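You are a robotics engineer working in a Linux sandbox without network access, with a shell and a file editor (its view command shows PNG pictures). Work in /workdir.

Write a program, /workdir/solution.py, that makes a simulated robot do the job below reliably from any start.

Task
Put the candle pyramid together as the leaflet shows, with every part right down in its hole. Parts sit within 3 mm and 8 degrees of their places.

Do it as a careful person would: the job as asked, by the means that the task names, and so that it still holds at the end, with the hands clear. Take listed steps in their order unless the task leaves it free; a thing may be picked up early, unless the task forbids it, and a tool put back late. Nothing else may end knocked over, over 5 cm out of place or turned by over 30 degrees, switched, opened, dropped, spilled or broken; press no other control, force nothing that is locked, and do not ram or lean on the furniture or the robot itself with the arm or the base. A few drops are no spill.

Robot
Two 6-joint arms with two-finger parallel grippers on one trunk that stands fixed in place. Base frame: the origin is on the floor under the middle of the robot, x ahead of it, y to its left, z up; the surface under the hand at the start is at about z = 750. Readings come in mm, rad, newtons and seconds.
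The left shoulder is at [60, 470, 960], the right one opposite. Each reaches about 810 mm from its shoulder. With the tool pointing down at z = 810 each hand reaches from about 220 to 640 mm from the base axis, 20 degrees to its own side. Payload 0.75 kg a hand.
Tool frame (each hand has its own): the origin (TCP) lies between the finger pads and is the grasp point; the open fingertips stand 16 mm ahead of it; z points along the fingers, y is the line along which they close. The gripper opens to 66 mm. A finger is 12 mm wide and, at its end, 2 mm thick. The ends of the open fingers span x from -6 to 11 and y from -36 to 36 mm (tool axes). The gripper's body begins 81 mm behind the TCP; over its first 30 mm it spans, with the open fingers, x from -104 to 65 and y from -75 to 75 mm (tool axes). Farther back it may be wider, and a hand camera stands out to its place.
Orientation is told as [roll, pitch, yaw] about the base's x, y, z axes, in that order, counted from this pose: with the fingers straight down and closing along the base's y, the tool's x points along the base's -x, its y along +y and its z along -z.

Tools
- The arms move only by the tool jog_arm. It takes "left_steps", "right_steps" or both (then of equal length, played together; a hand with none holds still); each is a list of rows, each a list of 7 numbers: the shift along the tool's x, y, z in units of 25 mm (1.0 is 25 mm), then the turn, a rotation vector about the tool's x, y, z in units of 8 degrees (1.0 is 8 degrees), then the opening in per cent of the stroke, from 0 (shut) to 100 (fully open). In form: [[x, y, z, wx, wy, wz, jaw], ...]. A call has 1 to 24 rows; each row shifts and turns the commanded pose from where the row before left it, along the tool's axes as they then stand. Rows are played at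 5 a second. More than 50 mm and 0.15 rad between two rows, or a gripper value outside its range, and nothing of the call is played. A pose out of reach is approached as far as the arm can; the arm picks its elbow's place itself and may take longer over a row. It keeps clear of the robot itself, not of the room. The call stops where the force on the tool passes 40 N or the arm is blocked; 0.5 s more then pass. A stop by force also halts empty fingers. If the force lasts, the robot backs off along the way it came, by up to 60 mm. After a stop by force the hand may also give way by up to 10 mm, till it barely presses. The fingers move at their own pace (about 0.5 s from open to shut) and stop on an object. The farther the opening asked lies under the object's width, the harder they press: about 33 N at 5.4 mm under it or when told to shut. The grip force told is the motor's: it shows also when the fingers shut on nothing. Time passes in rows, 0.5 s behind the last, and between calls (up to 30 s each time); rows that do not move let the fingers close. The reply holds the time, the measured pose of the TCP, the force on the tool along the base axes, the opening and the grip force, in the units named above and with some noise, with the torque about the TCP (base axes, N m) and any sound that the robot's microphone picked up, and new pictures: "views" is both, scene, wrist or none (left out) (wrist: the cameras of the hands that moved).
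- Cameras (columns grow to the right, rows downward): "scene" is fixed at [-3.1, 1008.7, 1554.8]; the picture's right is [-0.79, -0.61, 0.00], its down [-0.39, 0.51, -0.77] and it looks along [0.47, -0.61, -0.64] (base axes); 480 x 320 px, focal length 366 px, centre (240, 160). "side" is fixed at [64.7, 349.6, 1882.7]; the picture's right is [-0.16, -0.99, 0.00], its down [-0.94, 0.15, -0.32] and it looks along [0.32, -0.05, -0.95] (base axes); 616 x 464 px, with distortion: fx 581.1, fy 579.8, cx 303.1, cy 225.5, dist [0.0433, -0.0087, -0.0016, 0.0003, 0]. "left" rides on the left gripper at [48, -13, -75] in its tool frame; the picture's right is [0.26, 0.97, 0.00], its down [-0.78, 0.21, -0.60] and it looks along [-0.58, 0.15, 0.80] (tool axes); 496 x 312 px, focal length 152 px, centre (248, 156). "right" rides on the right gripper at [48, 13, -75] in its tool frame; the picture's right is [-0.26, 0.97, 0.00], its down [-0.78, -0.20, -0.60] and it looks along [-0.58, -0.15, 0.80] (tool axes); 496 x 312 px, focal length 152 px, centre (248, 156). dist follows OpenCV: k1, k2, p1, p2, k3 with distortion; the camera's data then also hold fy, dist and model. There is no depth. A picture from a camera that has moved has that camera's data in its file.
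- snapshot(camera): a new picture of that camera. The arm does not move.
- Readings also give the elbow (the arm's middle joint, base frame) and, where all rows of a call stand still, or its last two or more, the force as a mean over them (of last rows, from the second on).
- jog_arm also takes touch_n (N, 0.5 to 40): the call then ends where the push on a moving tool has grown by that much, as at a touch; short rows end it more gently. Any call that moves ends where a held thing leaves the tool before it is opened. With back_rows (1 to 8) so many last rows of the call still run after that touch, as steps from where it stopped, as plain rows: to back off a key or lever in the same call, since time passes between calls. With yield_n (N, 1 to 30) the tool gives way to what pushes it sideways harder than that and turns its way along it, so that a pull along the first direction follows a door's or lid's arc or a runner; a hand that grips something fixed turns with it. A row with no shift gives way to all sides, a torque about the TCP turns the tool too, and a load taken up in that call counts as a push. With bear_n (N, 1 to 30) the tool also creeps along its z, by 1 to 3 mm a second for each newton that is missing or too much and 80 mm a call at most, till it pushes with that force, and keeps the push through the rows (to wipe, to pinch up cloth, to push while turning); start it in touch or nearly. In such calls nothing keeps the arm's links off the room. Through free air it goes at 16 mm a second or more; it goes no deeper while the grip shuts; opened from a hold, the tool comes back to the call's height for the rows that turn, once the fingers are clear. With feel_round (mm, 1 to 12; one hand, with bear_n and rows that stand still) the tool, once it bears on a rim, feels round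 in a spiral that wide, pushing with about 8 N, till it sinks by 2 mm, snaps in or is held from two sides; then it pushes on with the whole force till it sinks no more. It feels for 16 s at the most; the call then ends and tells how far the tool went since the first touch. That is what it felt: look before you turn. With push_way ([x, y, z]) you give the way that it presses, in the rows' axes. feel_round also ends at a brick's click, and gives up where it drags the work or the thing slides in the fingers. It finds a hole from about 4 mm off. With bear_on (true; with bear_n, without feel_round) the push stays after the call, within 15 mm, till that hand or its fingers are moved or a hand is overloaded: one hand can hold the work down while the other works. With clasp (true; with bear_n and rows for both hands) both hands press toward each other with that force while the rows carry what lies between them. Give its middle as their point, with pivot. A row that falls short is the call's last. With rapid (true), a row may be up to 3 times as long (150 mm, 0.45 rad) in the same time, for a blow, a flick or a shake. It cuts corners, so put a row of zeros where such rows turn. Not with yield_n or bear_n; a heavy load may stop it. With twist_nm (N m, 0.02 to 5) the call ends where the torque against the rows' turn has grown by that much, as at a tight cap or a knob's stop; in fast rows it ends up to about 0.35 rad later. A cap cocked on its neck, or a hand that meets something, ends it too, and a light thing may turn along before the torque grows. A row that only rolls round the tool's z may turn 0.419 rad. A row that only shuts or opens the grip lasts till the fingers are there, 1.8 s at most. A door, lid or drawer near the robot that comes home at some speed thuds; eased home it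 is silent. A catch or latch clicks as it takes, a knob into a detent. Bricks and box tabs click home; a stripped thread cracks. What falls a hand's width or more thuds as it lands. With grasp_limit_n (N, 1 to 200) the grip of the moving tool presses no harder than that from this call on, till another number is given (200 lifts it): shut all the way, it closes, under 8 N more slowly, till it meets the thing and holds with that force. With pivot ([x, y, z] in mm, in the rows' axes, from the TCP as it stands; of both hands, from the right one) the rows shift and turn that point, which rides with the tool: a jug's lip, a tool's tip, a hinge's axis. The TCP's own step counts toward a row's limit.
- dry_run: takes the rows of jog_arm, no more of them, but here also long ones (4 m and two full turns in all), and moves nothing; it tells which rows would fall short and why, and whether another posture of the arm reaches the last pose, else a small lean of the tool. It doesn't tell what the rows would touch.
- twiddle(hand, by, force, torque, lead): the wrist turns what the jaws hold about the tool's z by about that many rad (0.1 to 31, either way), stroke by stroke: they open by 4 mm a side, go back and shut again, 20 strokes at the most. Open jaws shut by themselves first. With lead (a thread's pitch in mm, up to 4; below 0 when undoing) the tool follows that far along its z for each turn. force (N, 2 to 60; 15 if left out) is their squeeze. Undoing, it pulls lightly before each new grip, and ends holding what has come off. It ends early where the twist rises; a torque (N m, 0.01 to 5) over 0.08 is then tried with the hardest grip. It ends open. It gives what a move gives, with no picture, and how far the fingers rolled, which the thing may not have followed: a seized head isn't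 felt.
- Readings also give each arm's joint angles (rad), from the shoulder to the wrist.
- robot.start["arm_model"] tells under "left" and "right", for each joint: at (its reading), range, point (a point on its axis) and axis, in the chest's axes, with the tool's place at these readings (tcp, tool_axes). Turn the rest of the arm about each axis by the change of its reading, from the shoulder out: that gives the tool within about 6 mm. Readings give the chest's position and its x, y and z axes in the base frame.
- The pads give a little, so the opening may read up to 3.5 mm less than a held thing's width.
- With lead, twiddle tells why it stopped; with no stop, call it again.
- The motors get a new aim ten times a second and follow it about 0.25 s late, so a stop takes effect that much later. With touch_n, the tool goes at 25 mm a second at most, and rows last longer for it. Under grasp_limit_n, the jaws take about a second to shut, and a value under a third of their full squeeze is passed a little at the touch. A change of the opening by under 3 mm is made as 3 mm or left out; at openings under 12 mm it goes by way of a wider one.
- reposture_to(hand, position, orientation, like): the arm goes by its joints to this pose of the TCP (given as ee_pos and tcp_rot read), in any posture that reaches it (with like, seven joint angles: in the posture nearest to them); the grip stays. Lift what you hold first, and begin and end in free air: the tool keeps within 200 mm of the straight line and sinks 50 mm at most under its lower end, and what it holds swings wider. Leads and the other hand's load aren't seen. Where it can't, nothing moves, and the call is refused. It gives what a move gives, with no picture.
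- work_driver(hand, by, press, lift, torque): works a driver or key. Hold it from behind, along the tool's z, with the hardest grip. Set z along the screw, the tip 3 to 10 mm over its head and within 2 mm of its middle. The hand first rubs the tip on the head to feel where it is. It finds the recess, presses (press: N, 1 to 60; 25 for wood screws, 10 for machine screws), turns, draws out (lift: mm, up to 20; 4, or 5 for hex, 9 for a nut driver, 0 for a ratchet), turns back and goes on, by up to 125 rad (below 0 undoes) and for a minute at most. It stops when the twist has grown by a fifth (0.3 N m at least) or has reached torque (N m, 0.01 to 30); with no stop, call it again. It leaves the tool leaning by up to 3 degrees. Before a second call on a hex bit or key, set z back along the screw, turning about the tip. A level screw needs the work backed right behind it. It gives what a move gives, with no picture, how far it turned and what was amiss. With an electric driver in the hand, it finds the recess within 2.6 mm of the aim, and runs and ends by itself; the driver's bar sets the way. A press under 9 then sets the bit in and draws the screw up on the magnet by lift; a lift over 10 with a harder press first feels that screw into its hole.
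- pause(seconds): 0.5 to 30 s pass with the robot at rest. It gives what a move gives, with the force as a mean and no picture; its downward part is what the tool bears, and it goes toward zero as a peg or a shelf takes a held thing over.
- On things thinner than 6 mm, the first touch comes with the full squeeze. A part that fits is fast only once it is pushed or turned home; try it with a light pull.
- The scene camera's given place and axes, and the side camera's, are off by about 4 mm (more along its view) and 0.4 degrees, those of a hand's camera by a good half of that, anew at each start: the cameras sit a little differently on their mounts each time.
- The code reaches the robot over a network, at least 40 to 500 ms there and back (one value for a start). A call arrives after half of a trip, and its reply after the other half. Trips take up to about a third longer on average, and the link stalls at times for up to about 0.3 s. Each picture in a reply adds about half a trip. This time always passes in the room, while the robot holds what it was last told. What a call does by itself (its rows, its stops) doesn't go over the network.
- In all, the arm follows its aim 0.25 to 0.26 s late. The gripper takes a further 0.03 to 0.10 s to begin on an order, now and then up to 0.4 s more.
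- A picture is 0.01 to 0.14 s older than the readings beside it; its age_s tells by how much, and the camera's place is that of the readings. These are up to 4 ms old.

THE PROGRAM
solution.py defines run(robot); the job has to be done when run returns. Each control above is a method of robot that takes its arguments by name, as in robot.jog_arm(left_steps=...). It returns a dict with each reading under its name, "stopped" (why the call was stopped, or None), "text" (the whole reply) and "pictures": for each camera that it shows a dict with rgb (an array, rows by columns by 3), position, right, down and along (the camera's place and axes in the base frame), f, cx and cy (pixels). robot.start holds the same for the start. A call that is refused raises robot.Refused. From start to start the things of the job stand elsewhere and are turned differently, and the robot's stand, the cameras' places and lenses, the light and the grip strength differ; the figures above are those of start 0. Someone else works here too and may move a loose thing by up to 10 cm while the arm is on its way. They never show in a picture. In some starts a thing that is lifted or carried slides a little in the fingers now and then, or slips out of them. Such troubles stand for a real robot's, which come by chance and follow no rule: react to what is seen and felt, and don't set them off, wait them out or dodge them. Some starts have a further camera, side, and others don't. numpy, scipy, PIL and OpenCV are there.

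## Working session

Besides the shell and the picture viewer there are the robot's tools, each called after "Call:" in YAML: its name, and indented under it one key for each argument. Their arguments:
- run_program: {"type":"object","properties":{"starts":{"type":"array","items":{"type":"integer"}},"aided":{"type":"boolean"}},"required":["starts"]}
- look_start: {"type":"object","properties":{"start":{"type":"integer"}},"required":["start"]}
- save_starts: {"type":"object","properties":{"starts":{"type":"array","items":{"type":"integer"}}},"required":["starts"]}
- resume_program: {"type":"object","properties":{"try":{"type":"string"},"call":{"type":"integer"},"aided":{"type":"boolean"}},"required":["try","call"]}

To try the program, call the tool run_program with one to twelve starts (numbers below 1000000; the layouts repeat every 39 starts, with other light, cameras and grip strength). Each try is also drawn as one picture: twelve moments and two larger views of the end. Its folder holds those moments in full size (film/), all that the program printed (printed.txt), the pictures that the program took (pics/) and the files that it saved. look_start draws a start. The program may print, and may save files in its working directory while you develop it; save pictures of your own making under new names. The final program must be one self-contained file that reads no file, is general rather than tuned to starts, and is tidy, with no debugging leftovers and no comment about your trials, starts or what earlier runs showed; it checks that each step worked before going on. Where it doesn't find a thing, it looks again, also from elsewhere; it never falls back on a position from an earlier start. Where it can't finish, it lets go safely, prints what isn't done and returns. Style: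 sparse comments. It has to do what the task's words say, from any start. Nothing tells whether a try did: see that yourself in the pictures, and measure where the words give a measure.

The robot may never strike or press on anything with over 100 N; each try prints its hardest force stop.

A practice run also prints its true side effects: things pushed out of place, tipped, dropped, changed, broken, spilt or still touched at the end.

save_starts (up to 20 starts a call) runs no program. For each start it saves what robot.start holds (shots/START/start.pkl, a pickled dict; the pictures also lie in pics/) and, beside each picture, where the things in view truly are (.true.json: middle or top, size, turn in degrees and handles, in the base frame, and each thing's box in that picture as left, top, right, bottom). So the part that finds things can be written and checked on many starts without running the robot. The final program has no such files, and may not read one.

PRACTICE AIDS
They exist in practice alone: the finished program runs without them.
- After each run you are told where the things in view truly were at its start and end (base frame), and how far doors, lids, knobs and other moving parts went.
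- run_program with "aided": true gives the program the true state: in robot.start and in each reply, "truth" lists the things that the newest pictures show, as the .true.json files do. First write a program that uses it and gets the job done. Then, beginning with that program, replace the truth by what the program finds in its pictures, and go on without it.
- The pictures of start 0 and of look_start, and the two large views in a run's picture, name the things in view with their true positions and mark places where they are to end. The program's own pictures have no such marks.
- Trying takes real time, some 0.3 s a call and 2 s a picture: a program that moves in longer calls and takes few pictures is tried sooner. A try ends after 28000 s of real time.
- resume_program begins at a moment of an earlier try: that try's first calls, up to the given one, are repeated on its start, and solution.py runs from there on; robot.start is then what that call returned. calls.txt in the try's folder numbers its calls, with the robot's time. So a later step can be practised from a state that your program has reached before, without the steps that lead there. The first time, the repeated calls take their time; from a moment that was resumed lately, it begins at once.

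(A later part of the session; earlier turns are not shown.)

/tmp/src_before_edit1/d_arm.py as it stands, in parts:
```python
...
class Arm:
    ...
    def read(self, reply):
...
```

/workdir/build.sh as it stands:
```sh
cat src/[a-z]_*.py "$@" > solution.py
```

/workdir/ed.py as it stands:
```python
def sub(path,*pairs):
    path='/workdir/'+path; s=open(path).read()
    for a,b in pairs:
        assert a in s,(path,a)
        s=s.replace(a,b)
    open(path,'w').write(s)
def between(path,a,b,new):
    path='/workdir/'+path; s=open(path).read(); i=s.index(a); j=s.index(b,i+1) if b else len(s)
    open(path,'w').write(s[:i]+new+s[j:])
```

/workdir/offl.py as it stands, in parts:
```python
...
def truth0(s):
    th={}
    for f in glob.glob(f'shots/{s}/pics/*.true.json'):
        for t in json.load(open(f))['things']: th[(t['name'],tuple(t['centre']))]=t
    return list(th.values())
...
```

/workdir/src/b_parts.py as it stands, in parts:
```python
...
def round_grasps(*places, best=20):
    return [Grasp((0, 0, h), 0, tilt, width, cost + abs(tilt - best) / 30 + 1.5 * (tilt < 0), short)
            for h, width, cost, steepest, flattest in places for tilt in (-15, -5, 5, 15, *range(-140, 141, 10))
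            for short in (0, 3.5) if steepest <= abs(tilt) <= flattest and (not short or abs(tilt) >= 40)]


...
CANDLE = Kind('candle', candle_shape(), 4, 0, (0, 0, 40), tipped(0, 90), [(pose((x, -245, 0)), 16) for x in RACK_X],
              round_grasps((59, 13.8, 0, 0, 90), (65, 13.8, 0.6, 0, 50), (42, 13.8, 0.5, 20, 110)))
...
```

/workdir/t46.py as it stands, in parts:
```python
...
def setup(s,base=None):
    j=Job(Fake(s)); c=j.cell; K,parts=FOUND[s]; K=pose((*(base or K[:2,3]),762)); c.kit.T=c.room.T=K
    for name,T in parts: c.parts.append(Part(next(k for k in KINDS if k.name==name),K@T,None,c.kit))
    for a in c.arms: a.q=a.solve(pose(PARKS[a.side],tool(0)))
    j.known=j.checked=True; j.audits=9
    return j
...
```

```bash
cd /workdir && cat src/i_hands.py
```

```text
# ---------------------------------------------------------------- taking and leaving parts

PECKS = [(0, 0), (0, 0), (1, 0), (-1, 0), (0, 1), (0, -1), (2, 0), (-2, 0), (1.2, 1.3), (-1.2, -1.3), (1.2, -1.3), (-1.2, 1.3)]


def matched(kind, T, like):
    """Among a part's equal poses, the one that is nearest to `like`."""
    if not kind.folds:
        return pose(T[:3, 3], swing(like[:3, 2], T[:3, 2]) @ like[:3, :3])
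    return min((T @ spin(a) for a in kind.spins()), key=lambda U: norm(gap(U, like)[3:]))


def track(cell, views, part, *drifts):
    """Fits a part to fresh views, allowing it ever larger moves. Tells how well they bear it out, None if it is hidden."""
    node, start, best = part.node, part.node.T, None
    targets = [node] + [rider.node for rider in cell.riders(part) if rider.seat]
    if support(views, targets)[1] < 12:
        return None
    for k, drift in enumerate(drifts):
        node.T, cov = start, part.cov + drift
        if k:
            align(views, targets, node, cov)
        found = fit(views, targets, {node: (start, cov)}, ROUGH[2:] + FINE)[node]
        score = support(views, targets)[0]
        if best is None or score > best[0] + 0.07:
            best = score, node.T, found
        if score > 0.8:
            break
    score, node.T, part.cov = best if best[0] > 0.4 else (best[0], start, part.cov)
    return score


def pin(view, part, point, excess):
    """Moves a part along the line of sight, where a picture tells least, till a point of it is lower by `excess`."""
    ray = unit(apply(part.node.world(), point) - view.eye())
    part.node.T = shifted(part.node.T, ray @ part.node.parent.world()[:3, :3] * excess / max(-ray[2], 0.5))


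def hovering(part):
    """How far a loose part seems to be above its holder or the mat."""
    T, holder = part.node.T, in_holder(part)
    if holder is not None:
        return T[2, 3] - holder[2, 3]
    x, _, z = apply(T, part.kind.points).T
    low = z[(x > MAT_X[0]) & (x < MAT_X[1])].min(initial=9.0)
    return low if abs(low) < 3 else 0.0


def track_loose(cell, view, part):
    key = part.node.T[:3, :3] @ part.kind.key
    score = (track_seated(cell, [view], part) if part.seat else
             track(cell, [view], part, about(spread(0.3, 1), key), about(spread((6, 6, 1.5), 10), key)))
    if score is not None and score < 0.45:
        raise Lost(part)
    if part.node.parent is cell.kit:
        pin(view, part, part.kind.key, 0.8 * hovering(part))


def track_held(cell, view, part):
    """A held part keeps to the pads' plane; it may swing about their middle, or slide down between them."""
    pad, down = PAD - part.node.T[:3, 3], np.r_[part.arm.hand()[2, :3] * (1, 0, 1), 0, 0, 0]
    slip = np.outer(down, down)
    score = track(cell, [view], part, about(spread((0.12, 0.08, 0.12), 0.4) + 0.05 * slip, pad),
                  about(spread((0.5, 0.2, 0.5), (3, 8, 3)) + 12 * slip, pad))
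    if score is not None and score < 0.4:
        score = track(cell, [view], part, about(spread(1, 1), pad), about(spread((4, 0.3, 4), (6, 30, 6)) + 40 * slip, pad))
    if score is not None and score < 0.35:
        raise Lost(part)


def orient(cell, views, part):
    """Finds how the disc or the hub is turned, from its holes and from what it carries."""
    node, start, found = part.node, part.node.T, []
    targets = [node] + [rider.node for rider in cell.riders(part)]
    step, period = (20, 180) if part.kind is DISC else (10, 60)
    for turn in range(0, 360 if len(targets) > 1 else period, step):
        node.T = start @ spin(turn * DEG)
        cov = fit(views, targets, {node: (node.T, spread(0.3, (0.5, 0.5, 8)))}, ROUGH[2:] + FINE[:3])[node]
        found.append((support(views, targets)[0], -turn, node.T, cov))
    score, _, node.T, part.cov = max(found)
    return score


def track_seated(cell, views, part):
    """The disc and the hub turn freely, and the frame may lean."""
    score = track(cell, views, part, spread((0.2, 0.2, 0.05), (0.3, 0.3, 3)), spread((0.4, 0.4, 0.1), (0.8, 0.8, 15)),
                  spread((4, 4, 0.2), (2.5, 2.5, 6)))
    if score is not None and score < 0.55 and part.kind in (DISC, HUB):
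        return orient(cell, views, part)
    return score


def track_carrier(cell, views, seat):
    for part in cell.parts:
        if part.node is seat.on:
            score = track_seated(cell, views, part)
            if score is not None and score < 0.4:
                raise Lost(part)


def seize(cell, part, stance):
    """Shuts the fingers on a part. False if it turns out to lie otherwise than the plan assumed."""
    arm, grasp = stance.arm, stance.grasp

    def goal(back):
        return shifted(matched(part.kind, part.world(), stance.T) @ grasp.T, stance.way * back)

    def review(view):
        for other in cell.parts:
            near = norm(apply(other.world(), other.kind.key) - goal(0)[:3, 3]) < 110
            if other is part or near and not other.seat and not part.tries:
                track_loose(cell, view, other)

    park(cell, cell.other(arm))
    arm.opening = stance.opening / 0.66
    reach(cell, arm, lambda: goal(BACK_OFF), review)
    for back, tolerance in ((13, 1.5), (0, 0.7), (0, 0.7), (0, None)):
        track_loose(cell, cell.look(arm), part)
        moved, left = gap(goal(0), stance.T @ grasp.T), gap(goal(0), arm.hand())
        if back and (norm(moved[:3]) > 4 or norm(moved[3:]) > 7 * DEG):
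            return False
        if tolerance is None or norm(left[:3]) < 1.0:
            break
        slide(cell, arm, goal(back), 6.0, tolerance)
    cell.grip(arm, 0)
    if not -4.5 < arm.width - grasp.width < 2.5 or arm.width < 1.2:
        cell.grip(arm, stance.opening)
        back_off(cell, arm, stance.way)
        raise Trouble('the grip on the %s is wrong' % part.kind.name)
    return True


def take(cell, part, stance):
    """Grasps a part and lifts it clear."""
    arm, grasp = stance.arm, stance.grasp
    if not seize(cell, part, stance):
        return False
    T = inv(arm.hand()) @ part.world()
    pinched = apply(matched(part.kind, T, inv(grasp.T)) @ grasp.T, PAD)
    T = shifted(T, -Y * pinched[1])
    part.hang(arm, T, about(spread((0.8, 0.3, 0.6), 2), PAD - T[:3, 3]))
    slide(cell, arm, shifted(arm.hand(), Z * stance.rise), 5.0)
    track_held(cell, cell.look(arm), part)
    return True


def lean(part):
    """How far the top of the cross frame or of the hub stands off its place."""
    top = Z * part.kind.key[2]
    return norm((apply(part.world(), top) - apply(part.seat.world(), top))[:2])


def straighten(cell, part, turn=0.0):
    """Takes hold of the cross frame or the hub where it sits, sets the frame upright by it and, if asked, turns it."""
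    upright, found = matched(part.kind, part.seat.world(), part.world()), []
    for arm, turn in itertools.product(cell.arms, {turn, turn / 2}):
        site = Site(cell, arm, part, part.world(), 0)
        change = upright @ spin(turn) @ inv(part.world())
        for grasp in FINIAL if part.kind is HUB else part.kind.grasps:
            site.reached[grasp] = sorted((max(cost, awkwardness(arm, end)), a) for cost, a in site.reachable(grasp)
                                         for end in [arm.solve(change @ site.T @ spin(a) @ grasp.T)] if end is not None)
            stance = site.stance(grasp)
            if stance:
                found.append((stance.cost + grasp.cost - 3 * abs(turn), len(found), stance, turn))
    if not found:
        raise Trouble('there is no hold on the %s' % part.kind.name)
    stance, turn = min(found)[2:]
    arm = stance.arm
    if not seize(cell, part, stance):
        return
    T = matched(part.kind, part.seat.world(), part.world()) @ spin(turn)
    pads, held = arm.hand() @ pose(PAD), apply(inv(part.world()) @ arm.hand(), PAD)
    goal = pose(np.r_[apply(T, held)[:2], pads[2, 3]], rot(Z * turn) @ pads[:3, :3]) @ pose(-PAD)
    try:
        slide(cell, arm, goal, 5.0)
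        part.rest(T, spread((1, 1, 0.2), (1, 1, 3)), part.seat.on, part.seat)
        cell.look(arm, pressed=True)
        slide(cell, arm, nudge(goal, 0.7 * gap(arm.hand(), arm.node.T) * (1, 1, 0, 0, 0, 0)), 3.0, 0.7)
    finally:
        cell.grip(arm, stance.opening)
    back_off(cell, arm, rot(Z * turn) @ stance.way)
    track_loose(cell, cell.look(arm), part)


def grasp_now(part, planned):
    """The planned grasp, corrected to how the part hangs in the hand."""
    grasp = Grasp((0, 0, 0), 0, 0, planned.width, 0)
    grasp.T = inv(matched(part.kind, part.node.T, inv(planned.T)))
    return grasp


class Insertion:
    """Lowers a held part into a seat, aiming by the hand's camera and trying around the aim where a rim stops it."""

    def __init__(self, cell, part, seat, stance):
        self.cell, self.part, self.seat, self.stance, self.arm = cell, part, seat, stance, stance.arm
        self.offset = np.zeros(3)

    def goal(self, height):
        T = shifted(matched(self.part.kind, self.seat.world(), self.stance.T), Z * height + self.offset)
        return T @ grasp_now(self.part, self.stance.grasp).T

    def entrance(self):
        """The pose from which the part is lowered; a little lower than planned where the arm is at its limit."""
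        goals = [self.goal(self.stance.rise + self.seat.drop - less) for less in (0, 3, 6, 9)]
        return next((T for T in goals if self.arm.solve(T) is not None), goals[0])

    def miss(self, T=None):
        """Where the part's tip is from the aim at the bottom of the seat."""
        return (self.part.world() if T is None else T)[:3, 3] - self.seat.world()[:3, 3] - self.offset

    def observe(self, pressed=False):
        self.view = self.cell.look(self.arm, pressed)
        track_carrier(self.cell, [self.view], self.seat)
        track_held(self.cell, self.view, self.part)
        return self.miss(self.part.node.world())

    def review(self, view=None):
        """Chooses the stance anew if the part has shifted in the hand or the seat has turned."""
        if view:
            track_carrier(self.cell, [view], self.seat)
            track_held(self.cell, view, self.part)
        change = gap(self.goal(self.seat.drop), self.stance.T @ self.stance.grasp.T)
        if norm(change[:3]) > 2.5 or norm(change[3:]) > 4 * DEG:
            stance = site_at(self.cell, self.arm, self.part, self.seat).stance(grasp_now(self.part, self.stance.grasp))
            if stance is None:
                raise Trouble('the %s hangs badly in the hand' % self.part.kind.name)
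            self.stance = stance

    def move(self, height, step=6.0):
        slide(self.cell, self.arm, self.goal(height), step)

    def aim(self, gate, hover):
        """Holds the tip where turning the shoulder alone takes it through the rim; gives that turn for each mm."""
        for _ in range(4):
            q, tip = solved(self.arm, self.goal(gate - 0.5)), self.part.node.T[:3, 3]
            arc = self.arm.jacobian(q, tip)[:3, 1]
            slide(self.cell, self.arm, self.arm.hand(q + SHOULDER * hover / arc[2]), 4.0, 0.45, tip, unit(arc))
            miss = self.observe()
            if norm((miss + arc * (gate - 0.5 - miss[2]) / arc[2])[:2]) < 0.6 and abs(miss[2] - gate - hover) < 2.5:
                break
        return SHOULDER / -arc[2]

    def enter(self, gate, floor):
        """Takes the tip through a rim and on to the height `floor`, or as near to that as it goes freely."""
        ahead = unit((self.seat.world()[:3, 3] - apply(self.arm.hand(), self.arm.mount[:3, 3])) * (1, 1, 0))
        for k, (a, b) in enumerate(PECKS):
            self.offset = a * ahead + b * np.cross(Z, ahead)
            down, start = self.aim(gate, 3.5 if k else 5.0), self.arm.q
            length = self.miss()[2] - gate + 5
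            self.cell.follow(self.arm, [start + down * length * share for share in (0.3, 0.65, 1)])
            height = self.observe(True)[2]
            if height < gate - 2.5:
                self.offset *= 0.5 * (norm(self.part.node.T[:3, 3] - PAD) < 80)
                if self.sink(floor):
                    return
                height = self.observe(True)[2]
                if height < max(gate - 6, floor + 2.5):
                    return
            if abs(height - gate) > 0.8:
                pin(self.view, self.part, np.zeros(3), 0.7 * (height - gate))
            self.cell.follow(self.arm, [start - down])
        raise Trouble('the %s does not go in' % self.part.kind.name)

    def sink(self, height):
        """Goes down in short steps for as long as the part follows. Tells whether it got there."""
        while self.miss()[2] > height + 1:
            before = self.miss()[2]
            self.move(max(before - 5, height), 3.0)
            if self.miss()[2] > max(before - 0.4 * min(5, before - height), height + 1):
                return False
        return True

    def run(self):
        cell, arm, gates, drop = self.cell, self.arm, self.seat.gates, self.seat.drop
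        self.review()
        reach(cell, arm, self.entrance, self.review)
        self.observe()
        stance = self.stance
        for gate, floor in zip(gates, [g + HOVER for g in gates[1:]] + [drop + 0.5 - min(self.part.tries, 2)]):
            if self.miss()[2] > gate + HOVER + 8:
                self.move(gate + HOVER - 4, 5.0)
                self.observe()
            self.enter(gate, floor)
        if not gates:
            self.sink(0.0)
        T = shifted(self.part.world(), -Z * self.miss()[2])
        cell.grip(arm, stance.opening)
        self.part.rest(T, spread(0.5, 1), self.seat.on)
        back_off(cell, arm, stance.way)


def seated(cell, views, part, seat, strict=False):
    """Measures a part that should be in a seat, and notes whether it is."""
    track_carrier(cell, views, seat)
    sag = spin(4 * DEG, Y, (12, 0, 0)) if part.kind is VANE and seat.final else np.eye(4)
    target = matched(part.kind, seat.world() @ sag, part.world())
    play = 10.0 if part.kind in (CROSS, HUB) and seat.final and not strict else 0.0
    part.rest(target, spread((0.3 + play / 3, 0.3 + play / 3, 2.5), 2), seat.on)
    score = track(cell, views, part, spread(0.1, 0.1), spread((4, 4, 7), 8))
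    if score is not None and score < 0.45:
        raise Lost(part)
    d, tilt = gap(part.world(), target), angle(part.world()[:3, 2], target[:3, 2])
    good = score is not None and norm(d[:2]) < (2.2 if strict else 3.5 + play) and d[2] < 2.6 - 0.6 * strict and tilt < 8 * DEG
    if good and seat.final:
        part.rest(shifted(part.world(), -Z * d[2]), spread((1, 1, 0.15), 1), seat.on, seat)
        track(cell, views, part, spread(0.1, 0.1))
    return good


MAT_MIDDLE = np.array([np.mean(MAT_X), np.mean(MAT_Y), 0])
HANDLES = [(np.array((x, 170, 13.0)), 30.2, (0, 180)) for x in (-165, -125, -85)] + [
    (np.array((-170.4, -135, 13.0)), 40.2, (0, 90, 180, 270))]


def handle(cell, shift):
    """The arm, the tool's pose on the kit and the rack's width with which the board is best pulled this way."""
    found = []
    for arm, (at, width, headings) in itertools.product(cell.arms, HANDLES):
        sweep = Sweep(cell, arm, width + 22, alone=True)
        lever = abs(np.cross(cell.kit.T[:3, :3] @ (at - MAT_MIDDLE), unit(shift))[2])
        for heading, tilt in itertools.product(headings, range(-20, 61, 10)):
            grasp = Grasp(at, heading * DEG, tilt, width, 0).T
            T = cell.kit.T @ grasp
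            path = [arm.solve(shifted(T, d - T[:3, 2] * back)) for d in (0, shift) for back in (0, BACK_OFF)]
            if all(q is not None for q in path) and min(sweep.room(q) for q in path[:2]) > 2.5:
                cost = max(awkwardness(arm, q) for q in path) + lever / 60 + abs(tilt) / 60
                found.append((cost, len(found), arm, grasp, width))
    if not found:
        raise Trouble('the board has no free handle')
    return min(found)[2:]


def drag(cell, shift):
    """Pulls the kit's board across the table by one of its racks."""
    arm, grasp, width = handle(cell, shift)
    park(cell, cell.other(arm))
    arm.opening = (width + 22) / 0.66
    reach(cell, arm, lambda: cell.kit.T @ grasp @ pose(-BACK_OFF * Z), lambda view: None)
    for back in (15, 0):
        cell.look(arm)
        slide(cell, arm, cell.kit.T @ grasp @ pose(-back * Z), 6.0, 1.2)
    cell.grip(arm, 0)
    start = arm.hand()
    try:
        lead = 8 * unit(shift)
        for _ in range(4 if abs(arm.width - width) < 5 else 0):
            slide(cell, arm, next((T for T in (shifted(start, shift + lead * k) for k in (1, 0.5)) if arm.solve(T) is not None),
                                  shifted(start, shift)), 3.0)
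            left = (shift - gap(arm.hand(), start)[:3]) * (1, 1, 0)
            lead = lead + left
            if norm(left) < 5 or norm(lead) > 45:
                break
    finally:
        cell.kit.T = shifted(cell.kit.T, gap(arm.hand(), start)[:3] * (1, 1, 0))
        cell.resync(arm)
        cell.grip(arm, width + 22)
    back_off(cell, arm, -arm.hand()[:3, 2])
    cell.follow_kit(cell.overview())
    for each in cell.arms:
        each.lose_bearings()
    cell.look(arm)
```

```bash
cd /workdir && cat src/h_plan.py; sed -n 28,200p src/b_parts.py
```

```text
# ---------------------------------------------------------------- choosing grasps

def awkwardness(arm, q):
    near_limit = np.maximum(0.25 - np.minimum(q - arm.low, arm.high - q), 0).sum()
    return 6 * near_limit + 0.35 * abs(q[3]) + 0.12 * abs(q[5]) + 3 * max(0.75 - q[2], 0) + 2 * max(0.5 - q[4], 0)


def bad_memories(cell, hand):
    return sum(1.5 for T in cell.failed if norm(hand[:3, 3] - T[:3, 3]) < 12 and norm(gap(hand, T)[3:]) < 18 * DEG)


class Stance:
    """How an arm takes or leaves a part: the grasp, the part's pose, the opening and the clear way in and out."""

    def __init__(self, site, grasp, T, opening, way, cost):
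        self.arm, self.rise = site.arm, site.rise
        self.grasp, self.T, self.opening, self.way, self.cost = grasp, T, opening, way, cost


def clearance(cell, part, T, within=10.0, ignore=()):
    """The least distance of a part at this pose from the kit and the other parts."""
    P = apply(T, part.kind.points)
    bodies = [(b.shape, b.world()) for b in (*cell.fixtures, cell.room)]
    bodies += [(p.kind.shape, p.world()) for p in cell.parts if p is not part and p not in ignore]
    return min(shape.distance(apply(inv(U), P), within).min() for shape, U in bodies)


class Site:
    """A pose of a part, with the stances that an arm has there.

    `rise` is how far the part is lifted out or lowered in, and `sight` how much it matters to see its tip."""

    def __init__(self, cell, arm, part, T, rise=10.0, spins=None, ignore=()):
        self.cell, self.arm, self.part, self.T = cell, arm, part, T
        self.spins, self.ignore = part.kind.spins() if spins is None else spins, [part, *ignore]
        clear = (h for h in np.arange(rise, 160, 6) if clearance(cell, part, shifted(T, Z * h), ignore=ignore) > 6)
        self.rise = rise and next(clear, 160)
        self.sweeps, self.reached, self.best, self.sight = {}, {}, {}, 0.0

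    def sweep(self, width, with_part):
        if (width, with_part) not in self.sweeps:
            extra = [(self.part.kind.shape, self.T)] if with_part else []
            self.sweeps[width, with_part] = Sweep(self.cell, self.arm, width, None, self.ignore, extra, alone=True)
        return self.sweeps[width, with_part]

    def reachable(self, grasp):
        if grasp not in self.reached:
            arm, found = self.arm, []
            tip = inv(grasp.T @ arm.mount)[:3, 3]
            blind = self.sight * np.clip(math.atan2(abs(tip[1]), tip[2]) / DEG - 44, 0, 20) / 10
            for a in self.spins:
                q = arm.ik(self.T @ spin(a) @ grasp.T)
                if q is not None and (q > arm.low).all() and (q < arm.high).all():
                    found.append((blind + awkwardness(arm, q) + bad_memories(self.cell, self.T @ spin(a) @ grasp.T), a))
            self.reached[grasp] = sorted(found)
        return self.reached[grasp]

    def bound(self, grasp):
        found = self.reachable(grasp)
        return found[0][0] if found else math.inf

    def stance(self, grasp):
        if grasp not in self.best:
            best = None
            for cost, a in self.reachable(grasp):
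                if best and cost >= best.cost:
                    break
                found = self.check(grasp, self.T @ spin(a), cost)
                if found and (best is None or found.cost < best.cost):
                    best = found
            self.best[grasp] = best
        return self.best[grasp]

    def room(self, sweep, hand, moves, enough):
        """The least room of the hand at these shifts of its pose; negative where the arm doesn't reach."""
        for move in moves:
            T = shifted(hand, move)
            q = self.arm.solve(T)
            reached = q is not None and q[2] > 0.5 and np.minimum(q - self.arm.low, self.arm.high - q).min() > 0.02
            enough = sweep.room(q, T, enough) if reached else -9.0
            if enough < 0:
                break
        return enough

    def check(self, grasp, T, cost):
        hand = T @ grasp.T
        lifts = np.outer(np.linspace(0, self.rise, 2 + int(self.rise / 15)), Z)
        held = self.room(self.sweep(grasp.width, False), hand, lifts, 6.0)
        best = None
        for spare, extra in ((20, 0), (13, 0.4), (8, 1)) if held >= 0 else ():
            opening = min(grasp.width + spare, 66)
            for way in (-hand[:3, 2], unit(Z - hand[:3, 2]), Z):
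                room = self.room(self.sweep(opening, True), hand, np.outer((0, 0.25, 0.6, 1), way * BACK_OFF), held)
                if room >= 0:
                    total = cost + extra + 3 * (1 - room / 6) ** 2
                    if best is None or total < best.cost:
                        best = Stance(self, grasp, T, opening, way, total)
                    if room >= 2:
                        return best
        return best


def transfer(source, target, limit=math.inf):
    """The cheapest grasp that works at both sites: its cost and the two stances."""
    best = None
    bounds = [(g.cost + source.bound(g) + target.bound(g), k) for k, g in enumerate(source.part.kind.grasps)]
    for bound, k in sorted(bounds):
        if bound >= limit:
            break
        grasp = source.part.kind.grasps[k]
        take = source.stance(grasp)
        leave = take and target.stance(grasp)
        if leave and grasp.cost + take.cost + leave.cost < limit:
            limit = grasp.cost + take.cost + leave.cost
            best = limit, take, leave
    return best


def seats_of(cell, kind):
    """Where parts of this kind belong."""
    home = {part.kind: part.node for part in cell.parts if part.seat}
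    if kind in (FIR, SNOWMAN):
        return [Seat(pose((x, 0, 19.3)), [8], home[DISC], True) for x in (PEG_AT, -PEG_AT) if DISC in home]
    if kind is VANE:
        return [Seat(spin(k * math.pi / 3) @ pose((SLOT_AT, 0, 146.2)), [15], home[HUB], True)
                for k in range(6) if HUB in home]
    at, gates = {DISC: ((0, 0, 6.7), [18.4]), POST: ((POST_AT, POST_AT, 4.8), [15]), CROSS: ((0, 0, 129.3), [18]),
                 CANDLE: ((CUP_AT, 0, 21.5), [12.4]), HUB: ((0, 0, 38.7), [101.1, 17])}[kind]
    return [Seat(pose(apply(spin(a), at)), gates, cell.base, True) for a in QUARTERS[:kind.count]]


def vacant(cell, part, seats):
    others = [p.world()[:3, 3] for p in cell.parts if p is not part]
    return [seat for seat in seats if all(norm(seat.world()[:3, 3] - at) > 12 for at in others)]


def in_the_way(cell, kind, seat):
    """The loose parts that lie in a seat or over it."""
    P = np.vstack([apply(seat.world(), kind.points) + Z * h for h in (0, 12, 24)])
    return [p for p in cell.parts if not p.seat and p.kind.shape.distance(apply(inv(p.world()), P), 2.0).min() < 1]


def in_holder(part):
    """The pose of the holder in which a part stands, or None."""
    T = part.node.T
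    return next((U for U, _ in part.kind.holders
                 if norm(T[:3, 3] - U[:3, 3]) < 5 and angle(T[:3, 2], U[:3, 2]) < 8 * DEG), None)


def holders_of(cell, part):
    seats = [Seat(T, [depth], cell.kit) for T, depth in part.kind.holders if norm(gap(T, part.node.T)[:3]) > 5]
    return [seat for seat in vacant(cell, part, seats)
            if clearance(cell, part, shifted(seat.world(), Z * (seat.gates[0] + 8))) > 4]


def spots_of(cell, part, R, most):
    """Free places on the mat to lay a part at, tipped by R; those that suit both arms come first."""
    kind, found = part.kind, []
    height = 1 - (kind.points @ R[2]).min()
    for x, y, turn in itertools.product(range(-200, 50, 40), range(-400, 400, 40), range(0, 360, 30)):
        Q = rot(Z * turn * DEG) @ R
        T = pose((x, y, height) - Q @ kind.key * (1, 1, 0), Q)
        P = apply(T, kind.points[::6]) * (1, 1, 0)
        if P[:, 0].min() > MAT_X[0] + 10 and KIT.distance(P + 13 * Z, 13.0).min() > 12.5:
            far = [norm(apply(cell.kit.T @ T, (0, 0, 0)) - arm.shoulder) for arm in cell.arms]
            found.append((max(far) + RNG.uniform(0, 60), len(found), Seat(T, [], cell.kit)))
    free = (seat for _, _, seat in sorted(found) if clearance(cell, part, shifted(seat.world(), Z * 20), 20.0) > 18)
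    return list(itertools.islice(free, most))


def site_at(cell, arm, part, seat):
    rise = (seat.gates[0] if seat.gates else 0) + HOVER - seat.drop
    turning = [p for p in cell.parts if seat.turn and p.node.parent is seat.on]
    site = Site(cell, arm, part, shifted(seat.world(), Z * seat.drop), rise, None if seat.gates else [0.0], turning)
    site.sight = (0.5 + seat.final) * bool(seat.gates)
    return site


class Move:
    """A part's way from where it is to a seat, in one grasp."""

    def __init__(self, part, seat, cost, take, leave):
        self.part, self.seat, self.cost, self.take, self.leave = part, seat, cost, take, leave


class Planner:
    """Finds the next move, by way of a holder or the mat where no single grasp will do."""

    GOOD, RELAY = 4.5, 1.5

    def __init__(self, cell):
        self.cell, self.sites = cell, {}

    def site(self, arm, part, seat):
        if (arm, part, seat) not in self.sites:
            self.sites[arm, part, seat] = (site_at(self.cell, arm, part, seat) if seat else
                                           Site(self.cell, arm, part, part.world()))
        return self.sites[arm, part, seat]

    def direct(self, part, seat, limit=math.inf, source=None):
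        best = None
        for arm, extra in zip(self.cell.arms, (seat.cost, seat.cost + 0.5)):
            found = transfer(self.site(arm, part, source), self.site(arm, part, seat), limit - extra)
            if found:
                limit = found[0] + extra
                best = Move(part, seat, limit, *found[1:])
        return best

    def relayed(self, part, seats, stops, limit):
        best = None
        for stop in stops:
            first = self.direct(part, stop, limit - self.RELAY)
            for seat in seats if first else ():
                second = self.direct(part, seat, limit - self.RELAY - first.cost, stop)
                if second:
                    limit = first.cost + self.RELAY + second.cost
                    best = Move(part, stop, limit, first.take, first.leave)
            if limit < 2 * self.GOOD - 1:
                break
        return best

    def plan(self, parts, seats):
        """The first move toward bringing one of the parts to one of the seats."""
        best = None
        for part, seat in itertools.product(parts, seats):
            best = self.direct(part, seat, best.cost if best else math.inf) or best
        for part in parts if not best or best.cost > self.GOOD else ():
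            best = self.relayed(part, seats, holders_of(self.cell, part), best.cost if best else math.inf) or best
        return best

    def detour(self, parts, seats, limit):
        """A first move by way of the mat; from there it may take a holder as well to get to a seat."""
        for part in parts:
            if part.kind.lying is not None and part.moves < 4:
                spots = spots_of(self.cell, part, part.kind.lying, 150)
                best = self.relayed(part, seats, spots, limit)
                if not best and limit == math.inf and not in_holder(part):
                    best = self.relayed(part, holders_of(self.cell, part), spots, limit)
                if best:
                    return best
        return None


def post_shape():
    return Shape().lathe(CREAM, [
        (4, 0), (5, 3), (5, 15), (9.1, 15), (9.1, 28.5), (6, 33), (9.2, 38), (7.6, 42.5), (7.5, 97), (9.2, 100),
        (6, 105.5), (9.1, 110), (9.1, 124), (4.1, 124), (4.1, 135.5), (1.5, 142.5)]).done()


def candle_shape():
    return Shape().lathe(RED, [(5.1, 0), (6.9, 4), (6.9, 65.2), (2.1, 70.3)]).done()


def fir_shape():
    s = Shape().lathe(CREAM, [(3, 0), (4, 2), (4, 8)]).lathe(BOARD, [(11.2, 8), (11.2, 11.8), (3.8, 11.8), (3.8, 16.6)])
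    return s.lathe(GREEN, [(13.2, 16.6), (13.2, 25), (10.8, 27), (10.8, 37.7), (7.7, 40), (7.7, 51.7), (2.6, 54),
                           (0.5, 64.5)]).done()


def snowman_shape():
    s = Shape().lathe(WHITE, [(3, 0), (4, 2), (4, 8), (9.6, 8), (13.6, 14.2), (13.6, 23.7), (8.7, 32.4), (10.4, 36.8),
                              (10.4, 43.3), (7, 48)])
    return s.lathe(BLACK, [(10.6, 48), (10.6, 49.6), (7.2, 49.6), (7.2, 62.4)]).done()


def disc_shape():
    s = Shape(3.0).lathe(STEEL, [(1, 0), (2.6, 5), (2.6, 19)]).lathe(WHITE, [(50.8, 19), (50.8, 27.3)])
    s.lathe(CREAM, [(7.9, 27.3), (7.9, 49)]).hole((0, 0, 49), 3.1)
    return s.hole((PEG_AT, 0, 27.3), 3.8).hole((-PEG_AT, 0, 27.3), 3.8).done()


def cross_shape():
    s = Shape()
    end = [(67.8 + 12.2 * math.cos(a), 12.2 * math.sin(a)) for a in np.linspace(-1, 1, 9) * math.pi / 2]
    for a in (1, 3):
        s.prism(RED, end + [(-x, y) for x, y in end], 0, 10.5, spin(a * math.pi / 4))
    s.lathe(RED, [(24, 0), (24, 10.5)]).hole((0, 0, 10.5), 3.3)
    for a in QUARTERS:
        s.hole(apply(spin(a), (POST_AT, POST_AT, 10.5)), 4.1)
    return s.done()


def hub_shape():
    s = Shape().lathe(STEEL, [(1, 0), (2.6, 5), (2.6, 104)])
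    s.lathe(CREAM, [(9.4, 104), (9.4, 128.2), (34.1, 128.2), (34.1, 146.2)])
    s.lathe(RED, [(7.1, 146.2), (7.1, 166), (2.6, 173)])
    for k in range(6):
        s.slot((SLOT_AT - 7.1, SLOT_AT + 7.1), (-2.1, 2.1), 146.2, spin(k * math.pi / 3))
    return s.done()


def vane_shape():
    s = Shape().box(CREAM, (-7.1, 44), (-2.1, 2.1), (0, 12.6)).box(CREAM, (-7.1, 7.1), (-2.1, 2.1), (-15, 0))
    edge = [(36, 11), (92, 22.3), (98, 20.8), (102.5, 16), (104, 8)]
    return s.prism(CREAM, edge + [(x, -y) for x, y in edge], -1.4, 1.4, pose((0, 0, 6.3), rot(X * 29 * DEG))).done()


PAD = np.array([2.5, 0, 10])


def tool(heading, tilt=0.0):
    """Fingers down, then tipped by `tilt` toward `heading`; the camera is on the near side."""
    return rot(Z * heading) @ rot(-Y * tilt) @ np.diag([-1.0, 1, -1])


class Grasp:
    """The tool's pose on a part, the part's width there and how little that hold is liked."""

    def __init__(self, at, heading, tilt, width, cost, short=0):
        self.T = pose(at, tool(heading, tilt * DEG)) @ pose(-PAD - short * Z)
        self.width, self.cost = width, cost + short / 4


def round_grasps(*places, best=20):
    return [Grasp((0, 0, h), 0, tilt, width, cost + abs(tilt - best) / 30 + 1.5 * (tilt < 0), short)
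            for h, width, cost, steepest, flattest in places for tilt in (-15, -5, 5, 15, *range(-140, 141, 10))
            for short in (0, 3.5) if steepest <= abs(tilt) <= flattest and (not short or abs(tilt) >= 40)]


class Kind:
    """A sort of part. Its origin is the tip that goes into a hole; `folds` is its symmetry, 0 if it is round."""

    def __init__(self, name, shape, count, folds, key, rests, holders, grasps):
        self.name, self.shape, self.count, self.folds, self.key = name, shape, count, folds, np.array(key, float)
        self.rests, self.holders, self.grasps = [rot(np.array(r) * DEG) for r in rests], holders, grasps
        self.points = shape.surface(4.0)[0]
        skin, colours = shape.surface(2.0)
        pick = np.random.default_rng(0).permutation(len(skin))[:170]
        self.skin, self.colours = skin[pick], colours[pick]
        self.normals = unit(np.stack([shape.distance(self.skin + d) - shape.distance(self.skin - d)
                                      for d in 0.4 * np.eye(3)], 1))
        self.colour = np.bincount(colours).argmax()
        self.lying = next((R for R in self.rests if abs(R[2, 2]) < 0.25), None)

    def look_alikes(self, T):
        """This pose, and those that a rough look may take for it."""
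        if self is CROSS and T[2, 2] < 0:
            return [T @ spin(math.pi, X, (0, 0, 5.25))]
        if self in (POST, CANDLE) and abs(T[2, 2]) < 0.7:
            return [T, T @ spin(math.pi, X, self.shape.middle)]
        if self is VANE:
            return [T, T @ spin(math.pi, X, (0, 0, 6.3))]
        return [T]

    def spins(self):
        return np.arange(self.folds or 36) * 2 * math.pi / (self.folds or 36)


def tipped(*angles):
    return [(0, a, 0) for a in angles]


RACK_X = (-165, -85, -5, 75)
DISC = Kind('snow disc', disc_shape(), 1, 0, (0, 0, 25), tipped(0, 21, 35), [(pose((-170.2, -135, 0)), 19)],
            round_grasps((40, 15.8, 0, 0, 50), best=10))
FIR = Kind('fir', fir_shape(), 1, 0, (0, 0, 30), tipped(0, 101), [(pose((-192.8, 15.2 + y, -0.6)), 8) for y in (22, -22)],
           round_grasps((35.5, 21.6, 0, 0, 100), (48.5, 15.4, 0.3, 0, 100), (22, 26.4, 1, 50, 110)))
SNOWMAN = Kind('snowman', snowman_shape(), 1, 0, (0, 0, 22), tipped(0, 95), FIR.holders,
               round_grasps((44, 20.8, 0, 0, 40), (58.5, 14.4, 0.4, 0, 90), (20, 27.2, 1, 40, 110)))
POST = Kind('post', post_shape(), 4, 0, (0, 0, 70), tipped(0, 90), [(pose((x, 170, 4.6)), 15) for x in RACK_X],
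            round_grasps((118, 18.2, 0, 0, 90), (75, 15, 0.6, 20, 110)))
CROSS = Kind('cross frame', cross_shape(), 1, 4, (0, 0, 8), tipped(0), [], [
    Grasp(rot(Z * a) @ (r, 0, 10.5), a + heading, tilt, width, cost + abs(tilt - 5) / 30)
    for a, r, width, cost in ((0, 0, 48, 0), (math.pi / 4, 38, 24.4, 0.8)) for heading in (0, math.pi)[:1 + (r > 0)]
    for tilt in range(-20, 51, 10)])
CANDLE = Kind('candle', candle_shape(), 4, 0, (0, 0, 40), tipped(0, 90), [(pose((x, -245, 0)), 16) for x in RACK_X],
              round_grasps((59, 13.8, 0, 0, 90), (65, 13.8, 0.6, 0, 50), (42, 13.8, 0.5, 20, 110)))
HUB = Kind('hub shaft', hub_shape(), 1, 0, (0, 0, 137), tipped(0, 78, 90, 139), [(pose((64.5, -175.1, -0.5)), 30)],
           round_grasps((159, 14.2, 0, 0, 70), (112, 18.8, 1.5, 90, 140), best=25))
VANE = Kind('vane', vane_shape(), 6, 1, (72, 0, 6), [(roll, 0, 0) for roll in (0, -29, -70, 70, 151, 180)],
            [(pose((x, y, 16.2), rot(Z * math.copysign(math.pi / 2, y)) @ rot(Y * 3.5 * DEG)), 14)
             for x, y in [(-185.3 + 89.6 * i, 255) for i in range(2)] + [(-185 + 84.7 * i, -315.2) for i in range(4)]],
            [Grasp((x, 0, 10.5), heading, tilt, 4.2, cost + abs(tilt - 10) / 30 + (tilt < 0))
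             for x, cost in ((10, 0), (23, 0.4)) for heading in (0, math.pi) for tilt in range(-50, 61, 10)])
VANE.lying = rot(Y * 10.5 * DEG) @ rot(X * -25 * DEG)
FINIAL = [Grasp((0, 0, h), 0, tilt, 14.2, abs(tilt - 15) / 30 + (h - 160) / 8)
          for h in (160, 164, 167, 169) for tilt in range(-10, 51, 10)]
KINDS = DISC, CROSS, HUB, VANE, POST, SNOWMAN, FIR, CANDLE
```

```bash
cd /workdir && cat > t54.py <<'E'
exec(open('t46.py').read().split("if __name__")[0])
j=setup(26); c=j.cell
for p in c.parts:
    if p.kind is CANDLE: print(p.kind.name,p.node.T[:3,3].round(1),p.node.T[:3,2].round(2))
for t in offl.truth0(26):
    if 'candle' in t['name']: print(t)
E
OMP_NUM_THREADS=1 python t54.py; ls shots/26/pics
```

```text
candle [-164.7 -244.5    0.6] [-0.01 -0.01  1.  ]
candle [  -4.5 -246.8   -0.2] [ 0.01 -0.01  1.  ]
candle [  74.2 -245.    -0.5] [-0.    0.01  1.  ]
candle [-143.9 -295.2    8.7] [1.   0.06 0.  ]
{'name': 'pyramid candle', 'centre': [360.0, -5.0, 797.0], 'size': [14.0, 14.0, 71.0], 'yaw': -90.0, 'tilt': 0, 'foot_top_z': [762.0, 833.0], 'box': [141, 69, 164, 82]}
{'name': 'pyramid candle', 'centre': [416.0, -54.0, 769.0], 'size': [14.0, 14.0, 71.0], 'yaw': -87.0, 'tilt': 90, 'foot_top_z': [759.0, 779.0], 'box': [130, 74, 143, 112]}
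{'name': 'pyramid candle', 'centre': [522.0, -8.0, 798.0], 'size': [14.0, 14.0, 71.0], 'yaw': -91.0, 'tilt': 8, 'foot_top_z': [761.0, 834.0]}
{'name': 'pyramid candle', 'centre': [600.0, -5.0, 797.0], 'size': [14.0, 14.0, 71.0], 'yaw': -90.0, 'tilt': 0, 'foot_top_z': [762.0, 833.0]}
000_left.json
000_left.png
000_left.true.json
000_right.json
000_right.png
000_right.true.json
000_scene.json
000_scene.png
000_scene.true.json
000_side.json
000_side.png
000_side.true.json
```

View /workdir/shots/26/pics/000_side.png

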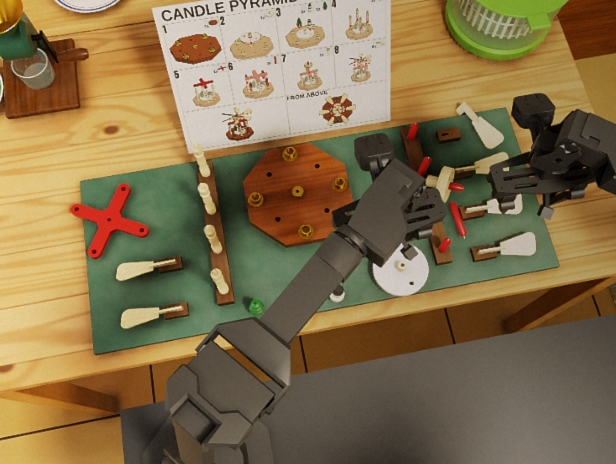

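```bash
cd /workdir && python - <<'E'
from ed import *
sub('src/b_parts.py',
('round_grasps((59, 13.8, 0, 0, 90), (65, 13.8, 0.6, 0, 50), (42, 13.8, 0.5, 20, 110)))',
 'round_grasps((59, 13.8, 0, 0, 110), (65, 13.8, 0.6, 0, 100), (42, 13.8, 0.5, 20, 110), (20, 13.8, 1, 70, 110)))'),
('round_grasps((118, 18.2, 0, 0, 90), (75, 15, 0.6, 20, 110)))','round_grasps((118, 18.2, 0, 0, 90), (75, 15, 0.6, 20, 110), (52, 15, 1.2, 70, 110)))'))
E
sh build.sh; OMP_NUM_THREADS=1 timeout 560 python t46.py 26
```

```text
26 [523. 241.] hub R>h 4.9(27/60), candR>h 4.4(40/40), DRAG[-49. -49.]l, candR 6.9(20/70)[69s], vane 2.9(4/0)[35s], vane 3.1(3/0), vane 3.9(26/30), vane 6.5(37/40), vaneR>h 9.0(3/4), vane 5.0(26/30), vaneR>m 6.7(38/39)[67s], vane 2.2(32/10), DRAG[49. 49.]l | 247s
```

```bash
cd /workdir && ls -d runs/02* | tr '\n' ' '; echo; for d in runs/022* runs/023* runs/024*; do echo $d $(wc -l < $d/calls.txt) $(ls -l --time-style=+%H:%M:%S $d/calls.txt | awk '{print $6}') $(ls $d/pics | wc -l) $(ls -lt --time-style=+%H:%M:%S $d/pics | sed -n '2p;$p' | awk '{print $6}'); done; cat dev_trace.py dev_log.py; df -h . | tail -1; du -sh runs
```

```text
runs/020_start22 runs/020_start35 runs/021_start22 runs/021_start35 runs/022_start22 runs/022_start35 runs/023_start22 runs/023_start35 runs/024_start0 runs/024_start21 runs/024_start22 runs/024_start35 
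runs/022_start22 8 00:00:00 00:00:00
runs/022_start35 8 00:00:00 00:00:00
runs/023_start22 1355 00:00:00 744 00:00:00 00:00:00
runs/023_start35 1568 00:00:00 836 00:00:00 00:00:00
runs/024_start0 1341 00:00:00 706 00:00:00 00:00:00
runs/024_start21 2010 00:00:00 896 00:00:00 00:00:00
runs/024_start22 3788 00:00:00 1656 00:00:00 00:00:00
runs/024_start35 1340 00:00:00 662 00:00:00 00:00:00


import time as _T
_T0 = _T.time()
MOST_MISHAPS = 6
_LOG = []
def _say(*a):
    s = ' '.join(x if isinstance(x, str) else 'None' if x is None else np.array2string(np.round(np.asarray(x, float), 2 if np.ndim(x) == 0 else 1) + 0.0, separator=',', max_line_width=200, formatter={'all': lambda v: '%g' % v}) for x in a)
    s = '%d %s' % (getattr(_ROBOT[0], 'n', 0), s)
    _LOG.append(s)
    if type(_ROBOT[0]).__name__ != 'Replay':
        with open('trace.txt', 'a') as f: f.write(s + '\n')
_ROBOT = [None]
def _wrap(owner, name, after, before=None):
    f = owner[name] if isinstance(owner, dict) else getattr(owner, name)
    def g(*a, **k):
        if before: before(*a, **k)
        try: r = f(*a, **k)
        except Trouble as e:
            if not hasattr(e, 'said'):
                import traceback
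                e.said = 1; _say('! TROUBLE', str(e), 'in', '>'.join(x.name for x in traceback.extract_tb(e.__traceback__) if x.name != 'g'))
            raise
        if after: after(r, *a, **k)
        return r
    if isinstance(owner, dict): owner[name] = g
    else: setattr(owner, name, g)
def _tilt(T): return angle(T[:3, 2], Z) / DEG
def _inhand(p, g):
    d = gap(grasp_now(p, g).T @ pose(PAD), g.T @ pose(PAD)); R = g.T[:3, :3]
    return np.r_[d[:3] @ R, d[3:] @ R / DEG]
def _obs(r, i, pressed=False):
    arc = i.arm.jacobian(i.arm.q, i.part.node.T[:3, 3])[:3, 1]; g = min(i.seat.gates or [0], key=lambda g: abs(g - r[2]))
    if not pressed and r[2] - g < 9: r = np.r_[(r + arc * (g - 0.5 - r[2]) / arc[2])[:2], r[2]]
    _say(' P' if pressed else ' o', r, 't', round(_tilt(i.part.node.world()), 1), 's', _S[-1], *(('off', i.offset[:2]) if i.offset.any() else ()))
_G = globals(); _S = [None]
_wrap(Cell, '__init__', None, lambda c, r: _ROBOT.__setitem__(0, r))
_wrap(Cell, 'call', lambda r, c, name, **k: r.get('stopped') and _say('! stopped', r['stopped']))
_wrap(Cell, 'look', lambda v, c, arm, *a, **k: None if v.sure else _say('! unsure look', v.score))
_wrap(Cell, 'forget', None, lambda c, p: _say('! forget', p.kind.name))
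_wrap(_G, 'track', lambda r, *a, **k: _S.append(r))
_wrap(_G, 'take', lambda r, c, p, s: _say(' taken', 'w', s.arm.width, _inhand(p, s.grasp), 's', _S[-1]) if r else _say('! replan'),
      lambda c, p, s: _say('== take', p.kind.name, s.arm.side[0], (inv(c.kit.T) @ p.world())[:3, 3].round(), 'tilt', round(_tilt(p.world())), 'g', apply(s.grasp.T, PAD).round()[::2], round(_tilt(s.grasp.T @ spin(math.pi, X))), 'tool', round(180 - _tilt(s.T @ s.grasp.T)), 'c', round(s.cost, 1), 't', round(s.arm.reply['time']), 'wall', round(_T.time() - _T0), round(_T.process_time()), 'base', c.base.T[:2, 3]))
_wrap(Insertion, 'observe', _obs)
_wrap(Insertion, 'sink', lambda r, i, h: _say(' sunk' if r else ' STUCK', i.miss()))
_wrap(Insertion, 'run', None, lambda i: _say('-- leave', 'final' if i.seat.final else 'relay', (inv(i.cell.kit.T) @ i.seat.world())[:3, 3].round(), 'tool', round(180 - _tilt(i.stance.T @ i.stance.grasp.T)), 'c', round(i.stance.cost, 1)))
_wrap(_G, 'seated', lambda r, c, v, p, s, strict=False: (r and len(v) > 2) or _say(' seated' if r else ' doubt' if strict else '! NOT SEATED', p.kind.name, p.world()[:3, 3] - s.world()[:3, 3], 't', round(_tilt(p.world()), 1), 's', _S[-1]))
_wrap(_G, 'drag', lambda r, c, s: _say('== dragged', c.kit.T[:2, 3], math.atan2(c.kit.T[1, 0], c.kit.T[0, 0]) / DEG), lambda c, s: _say('== drag', s, 'from', c.kit.T[:2, 3]))
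_wrap(Job, 'survey', lambda r, j: _say('== survey', len(j.cell.parts), 'seated', sum(p.seat is not None for p in j.cell.parts)))
_wrap(_G, 'straighten', lambda r, c, p, t=0: _say('== straightened', lean(p), math.atan2(*p.world()[1::-1, 0]) / DEG), lambda c, p, t=0: _say('== straighten', p.kind.name, lean(p), 'turn', t / DEG, math.atan2(*p.world()[1::-1, 0]) / DEG))
_wrap(Job, 'audit', lambda r, j: _say('== audit', [lean(p) for p in j.cell.parts if p.kind in (CROSS, HUB) and p.seat], sum(p.seat is not None for p in j.cell.parts)))
_wrap(Cell, 'check_kit', lambda r, c: r or _say('! kit moved', c.kit.T[:2, 3]))
for _n in ('step', 'recover'): _wrap(Job, _n, None)
for _n in ('put_away', 'let_go'): _wrap(Job, _n, None, lambda j, a, p, n=_n: _say('!', n))


import pickle as _pk, time as _tm
class _Rec:
    def __init__(s, robot):
        s._r, s.start, s.Refused, s._f, s.n = robot, robot.start, robot.Refused, open('rec.pkl', 'wb'), 0
        s._put('start', {}, robot.start)
    def _put(s, name, k, o):
        if isinstance(o, dict) and o.get('pictures'):
            o = dict(o, pictures={c: dict(p, rgb=cv2.imencode('.png', p['rgb'])[1]) for c, p in o['pictures'].items()})
        _pk.dump((name, k, o), s._f); s._f.flush()
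    def __getattr__(s, name):
        def f(**k):
            s.n += 1
            try: o = getattr(s._r, name)(**k)
            except s.Refused as e: s._put(name, k, str(e)); raise
            s._put(name, k, o); return o
        return f
_run = run
def run(robot):
    _run(robot if type(robot).__name__ == 'Replay' else _Rec(robot))
/dev/vda        252G  4.7G   77G   6% /
2.4G	runsbash: runs/022_start22/calls.txt: No such file or directory
ls: cannot access 'runs/022_start22/calls.txt': No such file or directory
bash: runs/022_start35/calls.txt: No such file or directory
ls: cannot access 'runs/022_start35/calls.txt': No such file or directory
```

```bash
cd /workdir && sh build.sh dev_trace.py dev_log.py && python -c "exec(open('solution.py').read())" && cp solution.py /tmp/sol_025.py
```

```text
(no output)
```

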